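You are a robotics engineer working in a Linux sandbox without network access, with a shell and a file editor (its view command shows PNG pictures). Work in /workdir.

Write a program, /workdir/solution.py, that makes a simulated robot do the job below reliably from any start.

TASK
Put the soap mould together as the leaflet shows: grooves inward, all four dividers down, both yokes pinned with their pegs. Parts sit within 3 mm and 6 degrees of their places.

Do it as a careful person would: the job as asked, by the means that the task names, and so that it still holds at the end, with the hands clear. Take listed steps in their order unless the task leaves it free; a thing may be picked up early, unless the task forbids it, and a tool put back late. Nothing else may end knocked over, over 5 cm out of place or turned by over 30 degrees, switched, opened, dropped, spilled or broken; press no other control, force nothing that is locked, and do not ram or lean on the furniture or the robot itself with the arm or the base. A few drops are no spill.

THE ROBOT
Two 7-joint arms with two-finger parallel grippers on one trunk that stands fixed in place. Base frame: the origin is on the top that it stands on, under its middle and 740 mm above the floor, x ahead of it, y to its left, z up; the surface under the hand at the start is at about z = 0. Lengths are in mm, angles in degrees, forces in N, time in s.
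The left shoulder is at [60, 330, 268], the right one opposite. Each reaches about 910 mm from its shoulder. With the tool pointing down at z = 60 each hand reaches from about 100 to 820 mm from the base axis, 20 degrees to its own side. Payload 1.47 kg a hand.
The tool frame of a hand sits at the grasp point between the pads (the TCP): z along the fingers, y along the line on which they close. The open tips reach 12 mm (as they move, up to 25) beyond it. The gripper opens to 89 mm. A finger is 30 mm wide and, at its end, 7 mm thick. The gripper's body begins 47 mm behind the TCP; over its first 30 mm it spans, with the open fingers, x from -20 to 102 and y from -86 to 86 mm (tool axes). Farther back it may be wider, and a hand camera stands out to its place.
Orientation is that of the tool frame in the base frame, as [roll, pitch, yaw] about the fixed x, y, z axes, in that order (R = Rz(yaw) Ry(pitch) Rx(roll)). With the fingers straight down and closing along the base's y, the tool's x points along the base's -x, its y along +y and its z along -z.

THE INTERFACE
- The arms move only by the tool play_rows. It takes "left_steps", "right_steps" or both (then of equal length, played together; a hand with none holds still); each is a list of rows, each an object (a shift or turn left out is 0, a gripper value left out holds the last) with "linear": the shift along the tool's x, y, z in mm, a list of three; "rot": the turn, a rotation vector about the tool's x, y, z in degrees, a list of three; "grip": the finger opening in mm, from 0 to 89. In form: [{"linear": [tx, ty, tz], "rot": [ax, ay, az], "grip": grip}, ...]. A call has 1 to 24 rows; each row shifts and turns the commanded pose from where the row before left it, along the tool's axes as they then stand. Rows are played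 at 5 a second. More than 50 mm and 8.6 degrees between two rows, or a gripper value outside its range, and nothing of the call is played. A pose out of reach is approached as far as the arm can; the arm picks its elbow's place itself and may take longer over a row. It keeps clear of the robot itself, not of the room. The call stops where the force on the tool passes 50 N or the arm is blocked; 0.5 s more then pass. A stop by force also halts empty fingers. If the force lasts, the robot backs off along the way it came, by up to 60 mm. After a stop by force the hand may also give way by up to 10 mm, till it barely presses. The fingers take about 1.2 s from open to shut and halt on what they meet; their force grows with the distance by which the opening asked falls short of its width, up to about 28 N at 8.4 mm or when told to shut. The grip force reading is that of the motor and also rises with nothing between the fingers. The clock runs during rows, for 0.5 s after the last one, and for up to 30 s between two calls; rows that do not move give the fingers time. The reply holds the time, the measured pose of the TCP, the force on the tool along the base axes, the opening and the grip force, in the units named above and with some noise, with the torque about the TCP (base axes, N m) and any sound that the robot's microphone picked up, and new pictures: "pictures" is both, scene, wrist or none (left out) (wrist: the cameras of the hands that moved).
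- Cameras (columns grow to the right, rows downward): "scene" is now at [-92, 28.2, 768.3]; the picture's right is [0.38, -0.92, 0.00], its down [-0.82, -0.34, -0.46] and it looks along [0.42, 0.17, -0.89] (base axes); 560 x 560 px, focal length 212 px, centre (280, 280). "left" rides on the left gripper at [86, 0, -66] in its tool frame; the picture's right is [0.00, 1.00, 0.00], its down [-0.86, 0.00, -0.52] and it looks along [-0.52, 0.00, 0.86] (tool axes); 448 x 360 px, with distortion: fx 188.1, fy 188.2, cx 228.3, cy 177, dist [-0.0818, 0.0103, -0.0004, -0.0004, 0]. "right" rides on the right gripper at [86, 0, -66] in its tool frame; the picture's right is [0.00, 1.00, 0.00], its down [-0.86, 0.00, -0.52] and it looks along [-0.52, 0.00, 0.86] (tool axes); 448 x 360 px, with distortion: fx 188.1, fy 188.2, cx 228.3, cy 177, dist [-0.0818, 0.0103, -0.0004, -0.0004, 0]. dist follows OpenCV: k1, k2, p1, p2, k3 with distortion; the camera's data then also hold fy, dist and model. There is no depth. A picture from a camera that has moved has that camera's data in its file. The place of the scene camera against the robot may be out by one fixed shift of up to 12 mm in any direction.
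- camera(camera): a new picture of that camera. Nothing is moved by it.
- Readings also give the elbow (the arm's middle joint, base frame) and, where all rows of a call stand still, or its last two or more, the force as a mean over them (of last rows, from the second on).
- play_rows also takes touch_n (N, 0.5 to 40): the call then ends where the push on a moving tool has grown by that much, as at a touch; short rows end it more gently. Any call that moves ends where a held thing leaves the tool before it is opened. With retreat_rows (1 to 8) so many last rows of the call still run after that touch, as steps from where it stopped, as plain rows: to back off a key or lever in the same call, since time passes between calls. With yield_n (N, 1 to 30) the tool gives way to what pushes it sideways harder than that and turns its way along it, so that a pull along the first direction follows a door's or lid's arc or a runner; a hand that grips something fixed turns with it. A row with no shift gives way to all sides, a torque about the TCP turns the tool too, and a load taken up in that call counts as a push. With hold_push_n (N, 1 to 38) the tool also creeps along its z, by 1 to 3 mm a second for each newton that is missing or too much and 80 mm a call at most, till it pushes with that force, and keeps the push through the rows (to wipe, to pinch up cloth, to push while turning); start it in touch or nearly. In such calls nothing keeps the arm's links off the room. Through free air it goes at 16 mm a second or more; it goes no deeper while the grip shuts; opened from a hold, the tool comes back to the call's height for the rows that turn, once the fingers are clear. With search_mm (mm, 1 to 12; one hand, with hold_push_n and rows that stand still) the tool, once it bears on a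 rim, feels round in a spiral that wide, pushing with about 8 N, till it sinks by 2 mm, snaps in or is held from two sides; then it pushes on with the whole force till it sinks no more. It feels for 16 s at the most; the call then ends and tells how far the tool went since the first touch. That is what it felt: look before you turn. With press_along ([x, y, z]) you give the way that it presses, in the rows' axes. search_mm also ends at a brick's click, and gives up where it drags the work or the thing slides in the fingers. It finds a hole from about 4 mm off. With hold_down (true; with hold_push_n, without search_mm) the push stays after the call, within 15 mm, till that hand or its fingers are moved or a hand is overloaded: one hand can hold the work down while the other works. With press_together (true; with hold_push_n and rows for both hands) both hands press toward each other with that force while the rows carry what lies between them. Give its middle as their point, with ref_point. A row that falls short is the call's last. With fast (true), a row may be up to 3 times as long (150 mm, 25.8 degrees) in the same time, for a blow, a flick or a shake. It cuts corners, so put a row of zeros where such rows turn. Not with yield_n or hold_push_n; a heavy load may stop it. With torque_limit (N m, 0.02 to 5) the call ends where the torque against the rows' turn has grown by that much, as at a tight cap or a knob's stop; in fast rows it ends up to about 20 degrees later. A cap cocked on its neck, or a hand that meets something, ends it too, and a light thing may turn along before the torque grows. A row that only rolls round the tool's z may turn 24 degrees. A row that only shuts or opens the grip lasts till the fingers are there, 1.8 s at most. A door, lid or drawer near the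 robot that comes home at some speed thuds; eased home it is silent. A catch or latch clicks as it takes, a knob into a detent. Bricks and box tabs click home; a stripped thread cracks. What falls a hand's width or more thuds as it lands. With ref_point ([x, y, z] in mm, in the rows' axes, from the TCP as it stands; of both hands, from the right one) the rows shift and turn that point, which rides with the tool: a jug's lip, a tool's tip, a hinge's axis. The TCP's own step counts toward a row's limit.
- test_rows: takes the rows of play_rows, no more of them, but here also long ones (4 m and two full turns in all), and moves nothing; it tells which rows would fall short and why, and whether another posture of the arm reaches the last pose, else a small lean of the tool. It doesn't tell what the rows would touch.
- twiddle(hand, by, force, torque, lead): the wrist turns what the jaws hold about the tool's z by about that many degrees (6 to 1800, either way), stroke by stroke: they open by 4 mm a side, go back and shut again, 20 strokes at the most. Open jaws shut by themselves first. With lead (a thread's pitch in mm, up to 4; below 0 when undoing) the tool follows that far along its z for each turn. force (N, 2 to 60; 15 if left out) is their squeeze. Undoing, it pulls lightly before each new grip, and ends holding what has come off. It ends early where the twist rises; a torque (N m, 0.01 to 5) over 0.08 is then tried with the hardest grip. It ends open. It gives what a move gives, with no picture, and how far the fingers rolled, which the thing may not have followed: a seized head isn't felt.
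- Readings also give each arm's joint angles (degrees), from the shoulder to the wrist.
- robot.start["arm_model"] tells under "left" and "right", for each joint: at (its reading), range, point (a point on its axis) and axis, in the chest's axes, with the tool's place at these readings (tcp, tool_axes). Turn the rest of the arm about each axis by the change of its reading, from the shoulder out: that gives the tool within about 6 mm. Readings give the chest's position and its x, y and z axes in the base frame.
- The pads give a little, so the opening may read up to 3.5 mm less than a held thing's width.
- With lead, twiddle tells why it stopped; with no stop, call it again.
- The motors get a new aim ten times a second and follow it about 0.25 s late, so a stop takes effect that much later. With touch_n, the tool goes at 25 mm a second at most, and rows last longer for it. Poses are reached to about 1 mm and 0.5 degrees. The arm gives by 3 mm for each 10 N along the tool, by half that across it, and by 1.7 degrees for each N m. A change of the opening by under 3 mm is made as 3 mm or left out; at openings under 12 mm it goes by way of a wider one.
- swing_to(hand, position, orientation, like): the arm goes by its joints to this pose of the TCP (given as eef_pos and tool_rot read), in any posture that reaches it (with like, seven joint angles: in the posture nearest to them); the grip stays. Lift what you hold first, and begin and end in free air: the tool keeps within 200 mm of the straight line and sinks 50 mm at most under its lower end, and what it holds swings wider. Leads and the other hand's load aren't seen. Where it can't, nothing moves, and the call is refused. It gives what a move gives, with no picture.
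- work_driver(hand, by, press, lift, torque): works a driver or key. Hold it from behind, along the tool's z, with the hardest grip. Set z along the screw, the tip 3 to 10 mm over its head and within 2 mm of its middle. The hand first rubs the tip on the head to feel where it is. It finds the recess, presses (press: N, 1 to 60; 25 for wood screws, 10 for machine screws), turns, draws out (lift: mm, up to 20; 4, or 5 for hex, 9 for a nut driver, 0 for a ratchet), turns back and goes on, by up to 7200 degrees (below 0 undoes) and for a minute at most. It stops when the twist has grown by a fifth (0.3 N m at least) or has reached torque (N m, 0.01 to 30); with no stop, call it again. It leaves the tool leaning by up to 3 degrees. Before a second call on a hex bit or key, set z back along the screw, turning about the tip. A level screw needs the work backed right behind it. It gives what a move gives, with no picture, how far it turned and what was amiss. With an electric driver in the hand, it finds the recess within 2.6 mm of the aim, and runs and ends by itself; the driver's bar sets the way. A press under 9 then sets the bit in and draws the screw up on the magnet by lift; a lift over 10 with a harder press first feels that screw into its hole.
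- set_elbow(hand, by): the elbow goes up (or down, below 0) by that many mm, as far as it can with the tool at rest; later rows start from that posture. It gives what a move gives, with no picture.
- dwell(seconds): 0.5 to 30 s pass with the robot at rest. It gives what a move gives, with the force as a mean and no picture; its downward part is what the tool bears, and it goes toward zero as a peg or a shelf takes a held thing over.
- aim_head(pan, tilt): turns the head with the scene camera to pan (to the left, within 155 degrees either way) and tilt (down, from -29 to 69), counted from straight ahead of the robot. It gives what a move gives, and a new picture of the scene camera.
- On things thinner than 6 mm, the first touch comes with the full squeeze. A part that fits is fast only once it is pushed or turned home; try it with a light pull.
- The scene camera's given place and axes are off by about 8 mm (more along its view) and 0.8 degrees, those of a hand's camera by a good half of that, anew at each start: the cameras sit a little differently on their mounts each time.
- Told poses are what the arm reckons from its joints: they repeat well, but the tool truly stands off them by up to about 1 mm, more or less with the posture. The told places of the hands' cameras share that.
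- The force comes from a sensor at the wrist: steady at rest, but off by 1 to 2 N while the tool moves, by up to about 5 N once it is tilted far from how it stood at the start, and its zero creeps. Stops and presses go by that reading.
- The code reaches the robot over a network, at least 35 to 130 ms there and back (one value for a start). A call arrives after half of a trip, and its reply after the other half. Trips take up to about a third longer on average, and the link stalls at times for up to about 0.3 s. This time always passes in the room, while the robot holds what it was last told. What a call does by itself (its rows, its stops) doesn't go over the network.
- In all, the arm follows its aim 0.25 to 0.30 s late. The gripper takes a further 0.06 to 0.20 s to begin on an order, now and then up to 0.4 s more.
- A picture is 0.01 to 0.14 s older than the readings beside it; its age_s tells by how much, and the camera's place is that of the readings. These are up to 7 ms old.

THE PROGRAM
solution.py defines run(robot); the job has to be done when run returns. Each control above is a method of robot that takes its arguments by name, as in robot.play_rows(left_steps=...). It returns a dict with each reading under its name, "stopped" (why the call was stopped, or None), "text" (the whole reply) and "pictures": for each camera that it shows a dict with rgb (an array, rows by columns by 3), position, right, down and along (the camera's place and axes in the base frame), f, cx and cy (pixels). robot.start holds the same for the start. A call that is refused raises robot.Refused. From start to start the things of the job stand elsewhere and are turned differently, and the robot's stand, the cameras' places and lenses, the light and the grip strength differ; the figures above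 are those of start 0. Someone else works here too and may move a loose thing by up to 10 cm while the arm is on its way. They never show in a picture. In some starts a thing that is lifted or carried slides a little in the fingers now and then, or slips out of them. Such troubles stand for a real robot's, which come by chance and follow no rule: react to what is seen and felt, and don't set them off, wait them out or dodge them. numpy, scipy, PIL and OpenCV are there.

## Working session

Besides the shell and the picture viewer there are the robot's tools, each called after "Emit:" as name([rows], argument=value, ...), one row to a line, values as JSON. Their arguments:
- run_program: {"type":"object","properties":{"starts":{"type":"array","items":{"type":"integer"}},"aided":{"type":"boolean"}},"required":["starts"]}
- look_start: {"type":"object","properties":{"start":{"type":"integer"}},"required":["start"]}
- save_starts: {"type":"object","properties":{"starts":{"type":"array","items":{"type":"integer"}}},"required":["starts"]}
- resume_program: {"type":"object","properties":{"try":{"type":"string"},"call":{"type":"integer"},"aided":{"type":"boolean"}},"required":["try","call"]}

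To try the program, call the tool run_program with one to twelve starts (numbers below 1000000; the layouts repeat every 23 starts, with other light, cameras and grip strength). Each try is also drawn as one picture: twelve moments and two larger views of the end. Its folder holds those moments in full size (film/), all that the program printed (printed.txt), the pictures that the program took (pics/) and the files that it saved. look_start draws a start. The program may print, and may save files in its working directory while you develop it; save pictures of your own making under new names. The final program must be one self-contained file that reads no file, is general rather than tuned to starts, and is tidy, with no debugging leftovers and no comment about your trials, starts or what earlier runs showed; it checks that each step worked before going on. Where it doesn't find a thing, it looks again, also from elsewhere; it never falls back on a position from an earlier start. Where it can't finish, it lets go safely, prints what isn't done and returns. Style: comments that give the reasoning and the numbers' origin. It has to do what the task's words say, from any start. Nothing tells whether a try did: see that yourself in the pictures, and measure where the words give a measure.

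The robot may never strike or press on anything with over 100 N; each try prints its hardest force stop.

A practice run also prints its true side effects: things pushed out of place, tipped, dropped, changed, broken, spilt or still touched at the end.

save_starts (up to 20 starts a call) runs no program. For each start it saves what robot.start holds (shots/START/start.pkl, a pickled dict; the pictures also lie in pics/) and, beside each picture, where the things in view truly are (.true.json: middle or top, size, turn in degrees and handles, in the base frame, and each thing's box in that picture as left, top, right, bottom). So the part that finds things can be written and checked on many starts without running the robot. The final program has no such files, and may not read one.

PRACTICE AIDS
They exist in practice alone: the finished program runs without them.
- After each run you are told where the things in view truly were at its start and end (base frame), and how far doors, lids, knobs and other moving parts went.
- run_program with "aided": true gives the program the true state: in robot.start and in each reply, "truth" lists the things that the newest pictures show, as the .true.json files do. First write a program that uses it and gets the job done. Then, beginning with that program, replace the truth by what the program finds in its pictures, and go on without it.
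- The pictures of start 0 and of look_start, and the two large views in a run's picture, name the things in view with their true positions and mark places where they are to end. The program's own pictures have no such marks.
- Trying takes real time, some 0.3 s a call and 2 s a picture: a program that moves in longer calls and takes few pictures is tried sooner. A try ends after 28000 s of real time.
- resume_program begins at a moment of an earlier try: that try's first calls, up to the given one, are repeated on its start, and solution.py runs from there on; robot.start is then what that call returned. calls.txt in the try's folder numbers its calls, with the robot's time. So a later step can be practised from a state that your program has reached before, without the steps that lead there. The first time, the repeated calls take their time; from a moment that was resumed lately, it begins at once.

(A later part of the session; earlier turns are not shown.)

```bash
cd /workdir; cat src/50_bench.py src/55_grasps.py
```

```text
# ---------------------------------------------------------------- getting about
CARRY_HEIGHT = 215.0    # of the TCP: a held part then clears the finished mould, 110 high, by 25 mm
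SURVEY_HEIGHT = 340.0   # clear of the leaflet, and low enough for a peg to cover several pixels
CLOSE_HEIGHT = 240.0    # for a closer look, with the finger tips still well over the mould
LEEWAY = np.array([40, 35, 0, 35, 15, 25, 60])   # how far a detour may take each joint
HOVER = 70.0            # the TCP over its grasp for a close look: the thing is then mid-picture


def connect(start, end, limits, free):
    """A way between two postures, in straight pieces that are all `free` (two random trees that meet)."""
    if free(start, end):
        return [start, end]
    low = np.maximum(np.minimum(start, end) - LEEWAY, limits[:, 0] + 3)
    high = np.minimum(np.maximum(start, end) + LEEWAY, limits[:, 1] - 3)
    trees = [[start]], [[end]]                  # each node is the way to it from its tree's root
    for turn in range(600):
        goal, tips = CHANCE.uniform(low, high), {}
        for side in (turn % 2, 1 - turn % 2):
            tip = min(trees[side], key=lambda way: norm(way[-1] - goal))
            for joints in np.linspace(tip[-1], goal, int(norm(goal - tip[-1]) / 15) + 2)[1:]:
                if not free(tip[-1], joints):
                    break
                tip = tip + [joints]
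                trees[side].append(tip)
            tips[side], goal = tip, tip[-1]
        if norm(tips[0][-1] - tips[1][-1]) < 1e-6:
            way, rest = [start], tips[0][1:] + tips[1][-2::-1]
            while rest:
                skip = next((k for k in range(len(rest) - 1, 0, -1) if free(way[-1], rest[k])), 0)
                way, rest = way + [rest[skip]], rest[skip + 1:]
            return way
    return None


class Bench:
    """What is known of the table, and safe ways for the arms over it."""

    def __init__(self, robot):
        readings = dict(robot.start)
        self.arms = [Arm(robot, name, readings) for name in ('left', 'right')]
        self.bodies, self.furniture, self.room = [], [], None
        self.strains = {}                       # those worked out for the plan in hand

    def other(self, arm):
        return self.arms[arm is self.arms[0]]

    @property
    def resting(self):
        """All the things that are not in a hand."""
        return [b for b in self.furniture + self.bodies if not b.held]

    def gaps(self, arm, joints, opening, load=None, without=None, berths=None):
        """How near a posture comes to the table, other arm, walls, posts, own arm and each thing.

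        The other arm counts as standing in the best of the given berths, or else as it stands.
        """
        hand, points, radii = self.bulk(arm, joints, opening, load)
        other = self.other(arm)

        def post(xy, radius, height):
            return np.maximum(norm(points[:, :2] - xy) - radius, points[:, 2] - height) - radii

        # The posts' radii hold the margin that the robot itself keeps from them. An arm's upper part
        # stands on its own post, so only hand and wrist count against that.
        gaps = [hand[:, 2], np.max([self.gap_to(other, berth, points, radii) for berth in berths or [other.joints]]),
                self.room.walls - points[:, :2] - radii[:, None], post((0, 0), 40, 800),
                post(other.shoulder[:2], 70, 300), post(arm.shoulder[:2], 70, 300)[:len(hand) + 3],
                cdist(hand, points[-8:]) - radii[-8:]]
        gaps += [b.distance(points) - radii for b in self.resting if b is not without]
        return np.array([g.min() for g in gaps])

    @staticmethod
    def bulk(arm, joints, opening, load=None):
        """Points on the hand and its load; then these and the limbs together, as balls."""
        tool = arm.chain(joints)[0]
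        hand = apply(tool, hand_skin(round(opening)))
        if load:
            hand = np.r_[hand, apply(tool @ load.in_hand, skin(load.shape.bounds))]
        centres, radii = arm.limbs(joints)
        return hand, np.r_[hand, centres], np.r_[np.zeros(len(hand)), radii]

    @staticmethod
    def gap_to(arm, joints, points, radii):
        """From balls to an arm in a posture, with the 15 mm more that the robot keeps from its housing."""
        centres, sizes = arm.limbs(joints)
        sizes[-2:] += 15
        load = apply(arm.load.in_hand, skin(arm.load.shape.bounds, 40)) if arm.load else np.zeros((0, 3))
        hand = apply(arm.chain(joints)[0], [(0, 0, -20), (20, 0, -100), *load])
        centres, sizes = np.r_[centres, hand], np.r_[sizes, 90, 90, np.full(len(load), 20)]
        return (cdist(points, centres) - sizes - radii[:, None]).min()

    def over(self, arm, T, berths, like=None):
        """The posture for a pose lifted to the carrying height; None if there is none.

        The hand is drawn in if it is then out of reach, or away if it is too near the other arm.
        """
        other = self.other(arm)
        inward, away = arm.shoulder[:2] - T[:2, 3], T[:2, 3] - other.shoulder[:2]
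        steps = [inward * share for share in (0, 0.04, 0.08, 0.12, 0.16)]
        steps += [away / norm(away) * length for length in (25, 50, 80)]
        best = -np.inf, None
        for step in steps:
            joints = arm.posture(shift(*step, max(0, CARRY_HEIGHT - T[2, 3])) @ T, like)
            if joints is not None:
                gap = max(self.gap_to(other, berth, *self.bulk(arm, joints, 40)[1:]) for berth in berths)
                if gap > 8:
                    return joints
                best = max(best, (gap, joints), key=lambda b: b[0])
        return best[1]

    def strain(self, arm, T, opening, without=None, rise=HOVER):
        """How awkward it is to come down to a pose; infinite where the hand can't."""
        key = arm, opening, without, rise, (np.round(T, 2) + 0.0).tobytes()
        if key in self.strains:
            return self.strains[key]
        self.strains[key], berths = np.inf, self.other(arm).berths
        total = sum(8 * np.exp(-norm(offset(T, grudge)) / 25) for grudge in arm.grudges)
        # Close to its own foot the arm is folded to its limit, which may be passed half way down only.
        if arm.posture(above(T, rise / 2)) is None:
            return np.inf
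        for z in (0, rise, None):
            joints = self.over(arm, T, berths) if z is None else arm.posture(above(T, z))
            if joints is None:
                return np.inf
            gaps = self.gaps(arm, joints, opening, None, without, berths)
            if gaps.min() < 0 or arm.leeway(joints)[6] < 6:
                return np.inf
            # Last come a nearly straight arm, and one that reaches across close by the mast and the other shoulder.
            if z is not None:
                total += (np.exp(-gaps / 12).sum() + np.exp(-arm.leeway(joints) / 8).sum()
                          + np.exp((40 - joints[3]) / 15) + 3 * ramp(joints[0], 68, 76))
        self.strains[key] = total
        return total

    def route(self, arm, goal, berth):
        """Postures from over the hand to over a goal, with the other arm in that berth; None if there is no way."""
        start, end = self.over(arm, arm.aim, [berth], arm.joints), self.over(arm, goal, [berth])
        if end is None:
            return None
        start = arm.joints if start is None else start
        gaps = lambda joints: self.gaps(arm, joints, arm.opening, arm.load, berths=[berth])
        # The way passes over all that may stand on the table, but need be no freer than its ends are.
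        need = np.minimum(np.minimum(gaps(start), gaps(end)) - 2, [100] + [25] * (len(gaps(end)) - 1))
        between = lambda a, b: np.linspace(a, b, int(np.abs(b - a).max() / 5) + 2)[1:]
        return connect(start, end, arm.limits, lambda a, b: all((gaps(q) >= need).all() for q in between(a, b)))

    def travel(self, arm, goal, later=()):
        """Take the hand to a pose in free air, with the other arm out of its way there and at later poses."""
        other = self.other(arm)
        postures = [arm.posture(T) for T in (goal, *later)] + [self.over(arm, goal, other.berths)]
        bulks = [self.bulk(arm, joints, arm.opening)[1:] for joints in postures if joints is not None]

        def there(berth):
            return np.abs(other.joints - berth).max() < 5

        def room(berth):
            return min(70, *(self.gap_to(other, berth, *bulk) for bulk in bulks))

        def exposed(berth):
            """An arm that holds a part had better wait over the bare table."""
            return bool(other.load) and self.space(other.chain(berth)[0][None, :2, 3], self.furniture)[0] < 60

        for berth in sorted(other.berths, key=lambda b: 50 * exposed(b) - room(b) - 25 * there(b))[:4] if bulks else ():
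            way = room(berth) > -10 and self.route(arm, goal, berth)
            aside = way and not there(berth) and self.route(other, other.chain(berth)[0], arm.joints)
            if aside:
                other.go(aside)
            if way and (aside or there(berth)):
                return arm.go(way, goal)
        log('NOWAY', arm.name, arm.joints, other.joints, postures[0], np.array([room(b) for b in other.berths if bulks]))  #DBG
        raise Trouble(f'the {arm.name} arm has no free way')

    def space(self, xy, things):
        """From points on the table to its edge, the posts, or the nearest of these things."""
        gaps = [self.room.margin(xy), cdist(xy, POSTS).min(1) - 110]
        return np.min(gaps + [b.distance(at_height(xy, 5)) for b in things], 0)

    def map_room(self, views):
        self.room, self.furniture = Room(views), []
        for shape in FURNITURE:
            self.furniture.append(Body(shape, Chart(views, self.room).footing(shape, self.resting), ON_TABLE))
        self.choose_berths()

    def choose_berths(self):
        """An arm waits upright or leaning away, best as far round to its own side as the wall allows."""
        for arm in self.arms:
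            arm.berths = []
            for radius, height, count in ((430, 400, 4), (570, 340, 2)):
                found = []
                for azimuth in arm.side * np.arange(80, -21, -10):
                    at = apply(spin(z=azimuth), (radius, 0, 0)) + (*arm.shoulder[:2], height)
                    joints = arm.posture(upright(at, azimuth + 180))
                    _, points, radii = self.bulk(arm, joints, 89)
                    if (self.room.walls - points[:, :2] - radii[:, None]).min() > 30:
                        found.append(joints)
                arm.berths += found[::3][:count]

    def look_at(self, xy, earlier=(), height=SURVEY_HEIGHT):
        """A picture of a spot on the table, from a side other than those of the earlier views."""
        options = []
        for arm, heading, back in itertools.product(self.arms, range(0, 360, 30), (0.25, 0.6)):
            ahead = apply(spin(z=heading), (1, 0, 0))
            T = upright(np.r_[xy, height] - ahead * back * height, heading)
            joints = None if arm.load else arm.posture(T)
            if joints is not None and self.gaps(arm, joints, 89, berths=self.other(arm).berths[:1]).min() > 25:
                eye = (T @ HAND_CAMERA)[:3, 3]
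                seen = sum(np.exp(-norm(eye - v.eye[:3, 3]) / 150) for v in earlier)
                options.append((seen + back + np.exp(-arm.leeway(joints)[6] / 20), arm, T))
        for _, arm, T in sorted(options, key=lambda o: o[0])[:5]:
            with contextlib.suppress(Trouble):
                self.travel(arm, T)
                if arm.opening < 85:
                    arm.grip(89)
                return [arm.look()]
        return []

    def first_views(self):
        """Four pictures with each hand, from poses that are safe wherever the wall is."""
        views = []
        for arm in self.arms:
            arm.lift(SURVEY_HEIGHT - arm.aim[2, 3], grip=89)
        spots = ((440, 380, 180), (440, 110, 180), (330, 140, 90), (340, 330, -90))
        postures = {arm: [arm.posture(upright((x, arm.side * y, SURVEY_HEIGHT), arm.side * heading))
                          for x, y, heading in spots] for arm in self.arms}
        for arm in self.arms:
            arm.swing(postures[arm][0])
        for arm in self.arms:
            own = [arm.look()]
            for joints in postures[arm][1:]:
                arm.swing(joints)
                own.append(arm.look())
            first_calibration(own)
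            views += own
        return views

    def find(self, body, views, guesses=(), near=None, leads=()):
        """Find a body in the views, first near a spot if one is given; take more views till it shows."""
        table = [(x, y) for y in np.linspace(self.room.low[1] + 200, self.room.high[1] - 200, 4) for x in (150, 380)]
        closer = False
        for attempt in range(8):
            local = near is not None and attempt < 3
            chart = Chart(views, self.room, near, 200 + body.shape.size[0] / 3) if local else Chart(views, self.room)
            slanting = len(body.shape.rests) > 1 and (local or attempt > 1)
            # If nothing better turns up, an old lead may have been right after all.
            leads = leads if attempt < 7 else ()
            match = search(chart, body, self.resting, guesses, body.shape.rests, slanting, leads) if views else 0.0
            body.put(right_way(views, body, self.resting, guesses[0] if guesses else body.T), ON_TABLE)
            log('find', body.shape.name, float(match), body.T[:3, 3], yaw_of(body.T), body.T[2, :3], len(views))  #DBG
            # A lost thing's first showing, nearby or all over the table, has to be more convincing; so has a far one.
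            far = near is not None and norm(body.middle[:2] - near) > 300
            needed = SURE if near is not None and attempt in (0, 3) else (MATCH + SURE) / 2 if far else MATCH
            # A base or holder that has stayed where it was matches poorly if a part on it has fallen over.
            if attempt and local and body.shape in (BASE, HOLDER) and apart(body.shape, body.T, guesses[0]) < 5:
                needed = 0.3
            if match > needed:
                body.lost = False
                return True
            # A poor match is often the right thing half hidden, so that gets a closer look first.
            closer = match > MATCH / 3 and not closer and not (local and attempt == 2)
            if closer:
                guesses, spots, height = [*guesses, body.T], [body.middle[:2]] * 2, CLOSE_HEIGHT
            elif local and attempt < 2:
                spots, height = near + corners(box(90, 90, 0))[::2, :2], CLOSE_HEIGHT
            else:
                spots, height = table, SURVEY_HEIGHT
            for xy in spots:
                views += self.look_at(xy, views, height)
        return False


# ---------------------------------------------------------------- ways to hold a part
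# For each kind of part: the width that the fingers take, how far down its top they reach,
# how far from its middle they may do so, and how far above its seat it first meets the mould.
WIDTH = {SIDE: 16, END: 18, DIVIDER: 5, YOKE: 20, PEG: 18}
REACH = {SIDE: (26,), END: (24,), DIVIDER: (24, 11), YOKE: (12.5,), PEG: (17,)}
OFF_CENTRE = {SIDE: (0, -39, 39, -78, 78), END: (0, -22, 22), DIVIDER: (0,), YOKE: (0, -33, 33), PEG: (0,)}
ENTRY = {SIDE: BASE_TOP - POCKET_FLOOR, END: RIM - BASE_TOP, DIVIDER: RIM - BASE_TOP, YOKE: YOKE_LEGS, PEG: PEG_SHANK}
# The blocks by which a part can be picked up however it lies, and the axes across which.
# Pads touch a round piece only along its middle.
HANDLES = {SIDE: [(SIDE.bounds, (1, 2))], END: [(END.bounds, (0, 1, 2))],
           DIVIDER: [(DIVIDER.hull[0], (0, 1)), (box(15, 2.5, (0, 76)), (1, 2))],
           YOKE: [(box(50, 10, (YOKE_LEGS, 30)), (1, 2))],
           PEG: [(box(2, 9, (PEG_SHANK, 46)), (1,)), (box(2, 3.3, (0, 20)), (1,)), (box(2, 2, (0, 49)), (2,))]}
# The sine of the steepest line on which the fingers close. It is over that of 45 degrees, so that
# a leaning part can always be taken across one of two axes.
STEEPEST = 0.75


# The tool's pose in a part's frame, the width between the pads, and how wide they open to get there.
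# A grasp `seats` the part if the fingers can stay on all the way into the mould.
Grasp = collections.namedtuple('Grasp', 'cost T width opening seats')


def twins(shape):
    """The turns that leave a part looking the same."""
    return [spin(z=a) for a in range(0, 360, {SIDE: 360, PEG: 15}.get(shape, 180))]


def all_rests(shape):
    return [rest @ twin for rest in shape.rests for twin in twins(shape)[::6 if shape is PEG else 1]]


@functools.cache
def seating_grasps(shape):
    """Ways to take a part from its top, across its thickness.

    Beside an arm's foot the hand has no room over the part's middle: it may then take it nearer
    an end, and lean in the part's plane. A divider that leans on another is taken by the end of its tab.
    """
    found = []
    for twin, heading, lean, along, reach in itertools.product(
            twins(shape), (0, 180) if shape is SIDE else (0,), (0, -15, 15, -30, 30), OFF_CENTRE[shape], REACH[shape]):
        # The finger's lowest corner goes equally deep at any lean, and nearer the middle as it leans.
        corner = np.copysign(15, lean)
        T = (twin @ pose((along, 0, shape.size[2] - reach), (0, 0, heading))
             @ shift(-corner * (1 - abs(lean) / 45)) @ spin(y=180 - lean) @ shift(-corner, 0, -tip_reach(WIDTH[shape])))
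        camera = apply(T, (104, 0, -47))
        if shape.distance(camera[None])[0] > 10:
            cost = (lean / 12) ** 2 + (12 * along / shape.size[0]) ** 2 / 2 + REACH[shape][0] - reach
            found.append(Grasp(cost, T, WIDTH[shape], WIDTH[shape] + 18, True))
    return sorted(found, key=lambda g: g.cost)


@functools.cache
def jaws_skin(width, opening):
    """Points on what the finger tips sweep as they shut on a thing of this width."""
    return np.concatenate([skin(box(15, (s * (width / 2 + 1.5), s * (opening / 2 + 7)),
                                    tip_reach(width) - np.array([25, 0])), 5) for s in (1, -1)])


def room_for(points, things):
    """Whether points of the hand keep off the table and these things. It may all but touch what a part lies on."""
    return points[:, 2].min() > 1 and all(b.distance(points).min() > (2.5 if b.shape in WIDTH else 1) for b in things)


def neighbours(part, things):
    return [b for b in things if b is not part and b.distance(part.middle[None])[0] < norm(part.shape.size) / 2 + 60]


def lifting_grasps(part, things):
    """Ways to pick a part up however it lies, with the fingers as deep as the things round it allow."""
    shape, world, near, found = part.shape, part.world(), neighbours(part, things), []
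    turns = [world]
    if shape is PEG:
        level = world @ spin(z=np.degrees(np.arctan2(world[2, 1], world[2, 0])))
        turns = [level @ spin(z=a) for a in range(0, 180, 30 if abs(world[2, 2]) > 0.9 else 180)]
    handles = [(block, axis) for block, axes in HANDLES[shape] for axis in axes]
    for T, (block, axis), spare in itertools.product(turns, handles, (18, 7)):
        if abs(T[2, axis]) > STEEPEST:
            continue
        middle, sides = frame(apply(T, block.mean(0)), T[:3, axis], (0, 0, 1)), block[1] - block[0]
        half, _, top = apply(inv(middle) @ T, corners(block)).max(0)
        width, opening = sides[axis], min(89, round(sides[axis]) + spare)
        hand = np.r_[jaws_skin(width, opening), hand_skin(opening)]
        pad = np.float32([(-15, -25), (15, -25), (15, 0), (-15, 0)] + np.array([0, tip_reach(width)]))
        for heading, lean, along in itertools.product(
                (0, 180), range(-45, 46, 15), {max(0, half - 15) * k for k in (0, -0.5, 0.5, -1, 1)}):
            stance = spin(z=heading) @ spin(y=180 - lean) @ shift(z=-tip_reach(width))
            tools = [middle @ shift(along, 0, height) @ stance for height in np.arange(-8, top + 8, 0.5)]

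            def clear(tool):
                points = apply(tool, hand)
                return room_for(points, near) and box_distance(apply(inv(world), points), shape.boxes).min() > 1

            lowest = bisect.bisect(tools, False, key=clear)
            if lowest == len(tools):
                continue
            # A corner of the pads will do where nothing better is to be had, best right over the part's middle.
            tool = tools[lowest]
            face = cv2.convexHull(np.float32(apply(inv(tool) @ T, corners(block))[:, ::2]))
            area, patch = cv2.intersectConvexConvex(face, pad)
            share = area / min(500, sides.prod() / width)
            if share > 0.05:
                lever = norm((apply(tool, np.insert(patch[:, 0].mean(0), 1, 0)) - part.middle)[:2])
                cost = (lean / 20) ** 2 + (8 * lever / norm(shape.size)) ** 2 + 1 / share + 35 / spare
                found.append(Grasp(cost, inv(world) @ tool, width, opening, False))
    return sorted(found, key=lambda g: g.cost)


def hands_apart(giver, taker):
    """How near two hands on one part come to each other, as the one comes and the other goes."""
    gaps = []
    for a, b in ((giver, taker), (taker, giver)):
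        points = np.concatenate([hand_skin(a.opening) - (0, 0, back) for back in (0, 20, 45, 70)])
        points = apply(inv(b.T) @ a.T, points)
        gaps += [box_distance(points, hand_boxes(opening)).min() for opening in (b.width, b.opening)]
    return min(gaps)


def meetings(giver, taker, side):
    """Poses of a part in mid-air before the trunk, at which two hands on it come from their own sides."""
    tips, wrists = (np.array([apply(g.T, (0, 0, -back)) for g in (giver, taker)]) for back in (0, WRIST[1]))
    between = frame(tips.mean(0), side * (wrists[0] - wrists[1]), (wrists - tips).mean(0) + 5 * giver.T[:3, 0])
    for tilt, at in itertools.product((2, -25, 25, -50, 50, -85, 85, 175),
                                      ((330, 0, 280), (330, 100, 280), (330, -100, 280), (400, 0, 330))):
        yield pose(at, (0, tilt, 0)) @ inv(between)


def way_in(shape, end, face):
    """A part's way into the mould, as poses about its seat, with one lower corner leading.

    Pockets and grooves have no more play than the arm has scatter. So a side's corner dips in well
    clear of the walls and is drawn against the long one and then the short one, which nudges the
    loose base into line. A block or divider feels to and fro for the groove at one end, leans on
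    that side a little, and feels for the groove at its other end.
    """
    # The corner's way in from the end wall, in from the long wall and down from the rim; pitch, roll, yaw.
    if shape is SIDE:
        stages = [(5, 3, -3, 3, 12, 0), (5, 3, 2.5, 3, 12, 0), (5, -2.5, 2.7, 3, 12, 0), (5, -2, 7, 3, 0, 0),
                  (-3, -1.5, 7, 3, 0, 0), (-4, -1.5, 7.5, 1, 0, 0), (-4, -1.5, 7.5, 0, 0, 0)]
    elif shape in (END, DIVIDER):
        stages = [(2, 0, -4, 6, 0, 0), (2, 0, 1.5, 6, 0, 0), (2, 2, 1.7, 6, 0, 0), (2, -2, 1.9, 6, 0, 0),
                  (2, 0, 2.1, 6, 0, 0), (1, 0, 5, 6, 0, 0), (-2, 0, 5.5, 6, 0, 0), (-2, 0, 5.5, 2.8, 0, 0),
                  (-2, 0, 5.5, 2.6, 0, 1.7), (-2, 0, 5.5, 2.4, 0, -1.7), (-2, 0, 5.5, 2.2, 0, 0),
                  (-2, 0, 7, 0, 0, 0), (0, 0, 10, 0, 0, 0)]
    else:
        stages = [(0, 0, -4, 0, 0, 0), (0, 0, 6, 0, 0, 0)]
    corner = shape.bounds[1] * (end, face, 0)
    return [pose(corner + (-end * x, -face * y, ENTRY[shape] - depth), (0, 0, yaw)) @ spin(y=end * pitch)
            @ spin(x=-face * roll) @ shift(*-corner) for x, y, depth, pitch, roll, yaw in stages]


def apart(shape, A, B):
    """How far a part's ends lie apart between two poses of it."""
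    points = corners(shape.bounds)
    return norm(apply(A, points) - apply(B, points)).max()
```

```bash
cd /workdir; cat src/60_job.py
```

```text
# ---------------------------------------------------------------- handling the parts
SAGGING = (0.15, 0.3, 4, 0.3, 0.1, 0.3)         # if a held part gives way at all, it mostly just sinks
JUST_SEEN = (0.6, 0.6, 0.1, 0.03, 0.03, 0.2)    # the arm's slack between two pictures
HELD_OUT = (4, 4, 4, 0.5, 0.5, 0.5)             # a part in the other hand
# The play that each kind of part has at its place on the base.
IN_MOULD = {SIDE: (0.4, 0.4, 0.1, 0.3, 0.05, 0.15), END: (0.6, 0.8, 0.2, 0.2, 0.5, 0.8),
            DIVIDER: (0.6, 0.8, 0.2, 0.2, 0.5, 0.8), YOKE: (1, 0.6, 0.2, 0.2, 0.3, 0.8),
            PEG: (1, 1, 0.3, 1, 1, 0.1)}
# The leaflet's steps, each with its places on the base.
STEPS = {SIDE: [pose((0, POCKET_Y, POCKET_FLOOR)), pose((0, -POCKET_Y, POCKET_FLOOR), (0, 0, 180))],
         END: [pose((x, 0, BASE_TOP), (0, 0, 90)) for x in END_X],
         DIVIDER: [pose((x, 0, BASE_TOP), (0, 0, 90)) for x in DIVIDER_X],
         YOKE: [pose((x, 0, RIM - YOKE_LEGS), (0, 0, 90)) for x in END_X],
         PEG: [pose((x, 0, RIM - YOKE_LEGS), (0, 0, 90)) for x in END_X]}
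SLOTS = [pose((x, 0, HOLDER_FLOOR), (0, 0, 90)) for x in HOLDER_X]
# A divider that drops back into its slot may lean by its play there, and ride on the slot's end with its lower edge.
IN_SLOT = [pose((end * x, 0, z), (0, -end * pitch, 0)) @ spin(x=roll) for roll in (0, 6.5, -6.5)
           for end, x, z, pitch in [(0, 0, 0, 0), *((e, *p) for e in (1, -1) for p in ((4, 7, 10), (22, 9, 13)))]]


class Handling(Bench):
    """The things that can be done with a part. Each checks its own outcome, and raises Trouble if that is bad."""

    def __init__(self, robot):
        super().__init__(robot)
        self.base, self.holder = (Body(shape, shift(-999), ON_TABLE) for shape in (BASE, HOLDER))
        self.just_found = set()                 # what has been seen from all sides since the last deed
        self.leads = {}                         # where each part has seemed to be since it was last in the fingers

    def loose(self, shape):
        return [b for b in self.bodies if b.shape is shape and b.root is not self.base]

    def mounted(self, shape):
        return [b for b in self.bodies if b.shape is shape and b.root is self.base]

    def showing(self, root):
        """The parts on the base or holder. The yokes hide the end blocks, but could not be pinned without them."""
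        return [b for b in family(root, self.bodies)[1:] if not (b.shape is END and self.mounted(YOKE))]

    def vacant(self, shape):
        return [p for p in STEPS.get(shape, ()) if all(norm(b.T[:2, 3] - p[:2, 3]) > 15 for b in self.mounted(shape))]

    def seat(self, shape, place):
        """A place on the base, corrected for where the parts under it truly sit."""
        if shape is SIDE:
            return place
        top = lambda body, x=0: apply(body.T, (x, 0, body.shape.size[2]))[:2]
        hole = lambda kind: min(map(top, self.mounted(kind)), key=lambda xy: norm(xy - place[:2, 3]))
        a, b = (top(side, place[0, 3] * np.sign(side.T[0, 0])) for side in self.mounted(SIDE))
        middle, skew = (a + b) / 2, np.degrees(np.arctan((a[0] - b[0]) / (b[1] - a[1])))
        if shape is YOKE:
            middle[0], skew = hole(END)[0], 0
        elif shape is PEG:
            middle, skew = (hole(END) + hole(YOKE)) / 2, 0
        return pose((*middle, place[2, 3]), (0, 0, 90 + skew))

    def check(self, view, body):
        """Fit a body anew in a picture from close by, and make sure that it has not been moved."""
        shape, was = body.shape, body.T
        chart = Chart([view], self.room, body.middle[:2], 130 + shape.size[0] / 2)
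        match = search(chart, body, self.resting, [was], [spin(z=-yaw_of(was)) @ shift(*-was[:2, 3]) @ was])
        body.put(right_way([view], body, self.resting, was), ON_TABLE)
        if shape is PEG:
            # It looks the same at any turn, so it keeps the one that the plan was made for.
            body.put(body.T @ spin(z=yaw_of(inv(body.T) @ was)), ON_TABLE)
        log('check', shape.name, match, offset(body.T, was))  #DBG
        # Just where it was seen before, a weaker match will do. A thing that has moved needs more than one picture.
        away = apart(shape, body.T, was)
        if away > 14 or match < (MATCH if away > 5 else 0.33):
            body.put(body.T if match > MATCH else was, ON_TABLE)
            body.lost = True
            raise Trouble(f'the {shape.name} does not show where it was')
        fit([view], family(body, self.resting), self.resting, (2, 2))
        log('  ', keep(view, trace(view, family(body, self.resting), self.resting, 2)))  #DBG

    def shut_on(self, arm, part, grasp, goal):
        """Shut the fingers. Returns whether they hold something of the right width."""
        arm.grip(0)
        log('grip', arm.opening, arm.force, offset(arm.pose, goal))  #DBG
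        if not -3.6 < arm.opening - grasp.width < 2:
            arm.grip(grasp.opening)
            return False
        # The pads draw the part into their plane; within that it stays as the hand found it.
        x, _, z, _, pitch, _ = offset(inv(arm.pose) @ goal, np.eye(4))
        part.put(np.eye(4), SAGGING, pose((x, 0, z), (0, pitch, 0)) @ inv(grasp.T))
        arm.load, arm.grasp, arm.misses = part, grasp, 0
        self.leads.pop(part, None)
        return True

    def take(self, arm, part, grasp, later):
        self.travel(arm, above(part.world() @ grasp.T, HOVER), [part.world() @ grasp.T, *later])
        arm.grip(grasp.opening)
        view = arm.look()
        self.check(view, part.root)
        goal = view.as_told(part.world() @ grasp.T)
        arm.move(above(goal, HOVER - 25))
        if grasp.seats:
            stopped = arm.move(goal, 5, touch_n=5)
        else:
            # A part that lies flat leaves the tips little to spare, so they feel for what it lies on,
            # and then rise by as much as they will come forward in shutting.
            forward = tip_reach(grasp.width) - tip_reach(grasp.opening)
            stopped = arm.move(above(goal, 6), 5, touch_n=4)
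            if not stopped:
                touched = arm.move(above(goal, -forward - 3), 1, touch_n=3)
                log('feel', touched and touched[:20], offset(arm.pose, goal), forward)  #DBG
                arm.move(above(arm.aim, forward + 0.4) if touched else above(goal, -1))
                stopped = arm.pose[2, 3] > goal[2, 3] + 3.5
        if stopped or not self.shut_on(arm, part, grasp, goal):
            log('take', part.shape.name, stopped, offset(arm.pose, goal))  #DBG
            arm.move(above(arm.aim, HOVER), 15)
            part.root.lost = True
            raise Trouble(f'the fingers did not get hold of the {part.shape.name}')
        # Slowly at first: a divider has to come out of its slot without taking the holder along.
        stopped = arm.lift(24, 4) or arm.lift(HOVER - 24, 15)
        if stopped:
            self.let_go(arm).lost = True
            raise Trouble(f'lifting the {part.shape.name} was stopped: {stopped}')

    def let_go(self, arm):
        part = arm.unload()
        arm.grip(min(89, arm.grasp.width + 12))
        arm.move(above(arm.aim, 50), 10)
        return part

    def put_down(self, arm, T):
        """Set the held part on the table, to take it anew."""
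        part = arm.load
        goal = T @ inv(part.in_hand)
        self.travel(arm, shift(z=HOVER) @ goal, [goal])
        # It may have sunk in the fingers, so the table is felt for.
        arm.move(shift(z=12) @ goal, 5, touch_n=5) or arm.move(shift(z=-8) @ goal, 1, touch_n=4)
        log('put', offset(arm.pose, goal), arm.force)  #DBG
        early = arm.pose[2, 3] > goal[2, 3] + 18
        # If it meets something too early wherever it goes, it does not sit in the fingers as was thought.
        if early and arm.misses < 3:
            arm.misses += 1
            arm.lift(HOVER, 15)
            raise Trouble(f'something is in the way of the {part.shape.name}')
        self.let_go(arm).put(T, ON_TABLE)
        # After a miss it may not have been held where it was thought to be, so it gets a look from all sides.
        part.lost = arm.misses > 0

    def drag(self, arm, part, goal, step):
        """Press the shut finger tips on a part's top, and draw it along."""
        arm.grip(0)
        self.travel(arm, above(goal, HOVER), [goal, shift(*step) @ goal])
        early = arm.move(above(goal, 8), 5, touch_n=4)
        touched = not early and arm.move(above(goal, -4), 1, touch_n=4)
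        log('drag', early, touched, offset(arm.pose, goal), arm.force)  #DBG
        if touched:
            # The pads grip better than the table does; 10 N is several times any part's weight.
            stopped = arm.move(shift(*step) @ arm.aim, 3, hold_push_n=10, press_along=(-arm.aim[2, :3]).tolist())
            arm.aim = arm.pose
            log('  dragged', stopped, offset(arm.pose, goal), arm.force)  #DBG
            part.put(shift(*step) @ part.world(), ON_TABLE)
        arm.move(above(arm.aim, HOVER), 10)
        part.lost = True
        raise Trouble(f'the {part.shape.name} could not be taken where it lay')

    def hand_over(self, giver, grasp, T):
        """Hold the part out at T, and have the other hand take it by its top."""
        part, taker = giver.load, self.other(giver)
        self.travel(giver, T @ inv(part.in_hand))
        shown = Body(part.shape, giver.pose @ part.in_hand, HELD_OUT)
        ready = shown.T @ grasp.T @ shift(z=-2 * HOVER)
        way = self.route(taker, ready, giver.joints)
        if not way:
            raise Trouble(f'the {taker.name} arm has no free way to the other hand')
        taker.go(way, ready)
        taker.grip(grasp.opening)
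        stopped = taker.move(shown.T @ grasp.T @ shift(z=-HOVER), 5, touch_n=5)
        view = taker.look()
        scenery = [shown, Body(Shape('hand', None, hand_boxes(giver.opening)), giver.pose, HELD_OUT)]
        # It may have slid toward the giver's finger tips.
        starts = [shift(*slid * giver.pose[:3, 2]) @ shown.T for slid in (0, 5, 10)]
        match = track([view], shown, [shown], scenery, [*starts, sweep([view], shown, [shown], scenery)])
        log('over', match, offset(shown.T, shown.expected), stopped, keep(view, trace(view, [shown], scenery, 2)))  #DBG
        goal = view.as_told(shown.T @ grasp.T)
        stopped = stopped or (match < 0.3 and 'it does not show as it should')
        turned = right_way([view], shown, scenery, shown.T)
        if not stopped and apart(part.shape, turned, shown.T) > 1:
            part.put(np.eye(4), SAGGING, inv(giver.pose) @ turned)
            stopped = 'it is the other way round'
        stopped = stopped or taker.move(goal @ shift(z=-50), 10) or taker.move(goal, 4, touch_n=5)
        if stopped or not self.shut_on(taker, part, grasp, goal):
            giver.misses += 1
            taker.move(ready, 10)
            raise Trouble(f'the {part.shape.name} was not handed over: {stopped or "the fingers missed it"}')
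        giver.load = None
        giver.grip(giver.grasp.opening)
        giver.back(40, 5) or giver.back(100, 20)
        log('  handed', taker.force, taker.opening)  #DBG

    def sight(self, arm, first):
        """Fit both the held part and the mould in one picture, so that the camera's errors cancel."""
        part, view, base = arm.load, arm.look(), self.base
        mould, scenery = family(base, self.resting), self.resting + [part]
        # A part can sink in the fingers but not rise; taken from the other hand, it may be 2 mm off either way.
        starts = [part.T] + [shift(z=-sunk) for sunk in range(0, 13, 2)]
        match = track([view], part, [part], scenery, starts, lambda T: T[2, 3] < 2.5)
        log('  regard', match, offset(part.T, part.expected))  #DBG
        base.put(base.T, ON_TABLE if first else JUST_SEEN)
        match = track_along([view], base, scenery) if first else track([view], base, mould, scenery, [base.T])
        log('  base', match, offset(base.T, base.expected)[[0, 1, 5]])  #DBG
        # The mould shows well in the first, higher look; less will do if it has just been seen from all sides.
        if first and (match < (MATCH if base in self.just_found else SURE) or apart(BASE, base.T, base.expected) > 14):
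            base.put(base.expected, ON_TABLE)
            base.lost = True
            raise Trouble('the mould does not show where it was')
        fit([view], mould + [part], scenery, (2, 2))
        log('  ', keep(view, trace(view, mould + [part], scenery, 2)))  #DBG
        return view

    def insert(self, arm, place, twin):
        part = arm.load
        shape, entry = part.shape, ENTRY[part.shape]

        def over(height, T=np.eye(4)):
            return shift(z=height) @ self.base.T @ self.seat(shape, place) @ T @ twin @ inv(part.in_hand)

        # From higher up the whole base shows, which a side held right over it hides.
        self.travel(arm, over(100), [over(0)])
        view = self.sight(arm, first=True)
        stopped = arm.move(view.as_told(over(entry + 12)), 5, touch_n=8)
        if not stopped:
            view = self.sight(arm, first=False)
            # The end nearer the fingers leads, or the other after a miss; the part leans to where the hand has room.
            along, ways = (twin @ inv(part.in_hand))[0, 3], []
            for end, face in itertools.product((1, -1), repeat=2):
                way = [view.as_told(over(0, T)) for T in way_in(shape, end, face)]
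                cost = 100 * (end * along < -10) + ((end * twin[0, 0] > 0) == arm.misses)
                ways.append((cost + min(50, self.strain(arm, way[1], arm.grasp.width, rise=5)), way))
            stopped = self.feel_in(arm, min(ways, key=lambda w: w[0])[1], view.as_told(over(0))[2, 3])
        if stopped:
            arm.misses += 1
            arm.lift(max(5, over(entry + 15)[2, 3] - arm.aim[2, 3]), 3)
            raise Trouble(f'the {shape.name} did not go down')
        self.let_go(arm).put(self.seat(shape, place), IN_MOULD[shape], self.base)
        self.inspect([arm.look()], self.base, [part])

    @staticmethod
    def feel_in(arm, way, seated):
        """Take a part along its way in and down to the tool height `seated`. Returns whether it got stuck."""
        shape = arm.load.shape
        height = lambda: arm.pose[2, 3] - seated
        down = lambda to: shift(z=seated + to - arm.aim[2, 3]) @ arm.aim
        arm.move(way[0], 3)
        idle = arm.force[2]
        for T in way[1:]:
            stopped = arm.move(T, 1, turn=1, touch_n=5 if shape in (YOKE, PEG) else 10)
            if stopped or VERBOSE: log('  in' if stopped else '  stage', [W is T for W in way].index(True) - 1, arm.force @ (T @ arm.load.in_hand)[:3, :3], (offset(arm.pose, T).reshape(2, 3) @ (T @ arm.load.in_hand)[:3, :3]).ravel())  #DBG
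            # Light touches are part of the way in, but being held up by 2.5 mm is a corner on the rim.
            if stopped and arm.pose[2, 3] > T[2, 3] + 2.5 and shape is not PEG:
                return True
        # So is a lasting push on a block or divider, which turns in the fingers before it stops the hand.
        if shape in (END, DIVIDER): log('  push', float(arm.force[2] - idle))  #DBG
        if shape in (END, DIVIDER) and arm.force[2] - idle > 3.5:
            return True
        for _ in range(3 if shape is PEG else 1):
            stopped = height() > 10 and arm.move(down(4), 3, touch_n=6)
            stopped or arm.move(down(-4), 1, touch_n=5)
            log('  down', stopped and stopped[:20], arm.force, height())  #DBG
            # The holes in yoke and block are not bevelled; a peg that bears on either rim feels round for it.
            if shape is not PEG or height() < 10:
                break
            arm.play([arm.aim] * 2, hold_push_n=8, search_mm=3, press_along=(-arm.aim[2, :3]).tolist())
            arm.aim = arm.pose
            log('  searched', arm.readings['text'][:200], arm.force, height())  #DBG
        # A hand that stops only a little high holds a part that is home but has sunk in the fingers.
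        # Drawing that out again would risk dropping it, so it is let go; the picture afterwards tells.
        return height() > min(ENTRY[shape] / 3, 10)

    def stance(self, views, part):
        """How far a part stands above its seat, at its higher end; with the pose that fits it best."""
        seat, sigma, half = part.expected, part.sigma, part.shape.bounds[1, 0]
        # A side may be caught on the rim with either end or both; the others wedge on their way down.
        rim = ENTRY[SIDE]
        lifts = [(0, rim), (rim, 0), (rim, rim)] if part.shape is SIDE else [(h, h) for h in (4, 8, 12)]
        starts = [part.T] + [seat @ pose((0, 0, (a + b) / 2), (0, np.degrees((a - b) / half / 2), 0)) for a, b in lifts]
        loose = Body(part.shape, seat, (0.7, 0.5, 4, 0.3, np.degrees(4 / max(half, 60)), 0.3), part.parent)
        track(views, loose, [loose], [b for b in self.resting if b is not part], starts)
        return apply(inv(seat) @ loose.T, [(-half, 0, 0), (half, 0, 0)])[:, 2].max(), loose.world()

    def inspect(self, views, root, parts):
        """Fit the base or holder with its load, and give up for lost each of these parts that is not in its place."""
        shown = family(root, self.resting)
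        root.put(root.T, ON_TABLE)
        track(views, root, shown, self.resting, [root.T, sweep(views, root, shown, self.resting)])
        traces = fit(views, shown, self.resting, (3, 2, 2))
        log('  ', keep(views[0], [e for e in traces if e.view is views[0]]))  #DBG
        root.lost = agreement(traces) < MATCH
        for part in () if root.lost else parts:
            match = agreement([e for e in traces if e.body is part], unseen=0.5)
            height, T = self.stance(views, part)
            log('  placed', part.shape.name, match, part.T[:3, 3], offset(part.T, part.expected)[3:], 'height', height)  #DBG
            # From above, a height is seen to about 4 mm; a part that is caught on a rim stands 9 mm high or more.
            turned = apart(part.shape, right_way(views, part, self.resting, part.T), part.T) > 1
            if match < 0.4 or height > 5 or turned:
                part.put(T, ON_TABLE)
                part.lost = True
```

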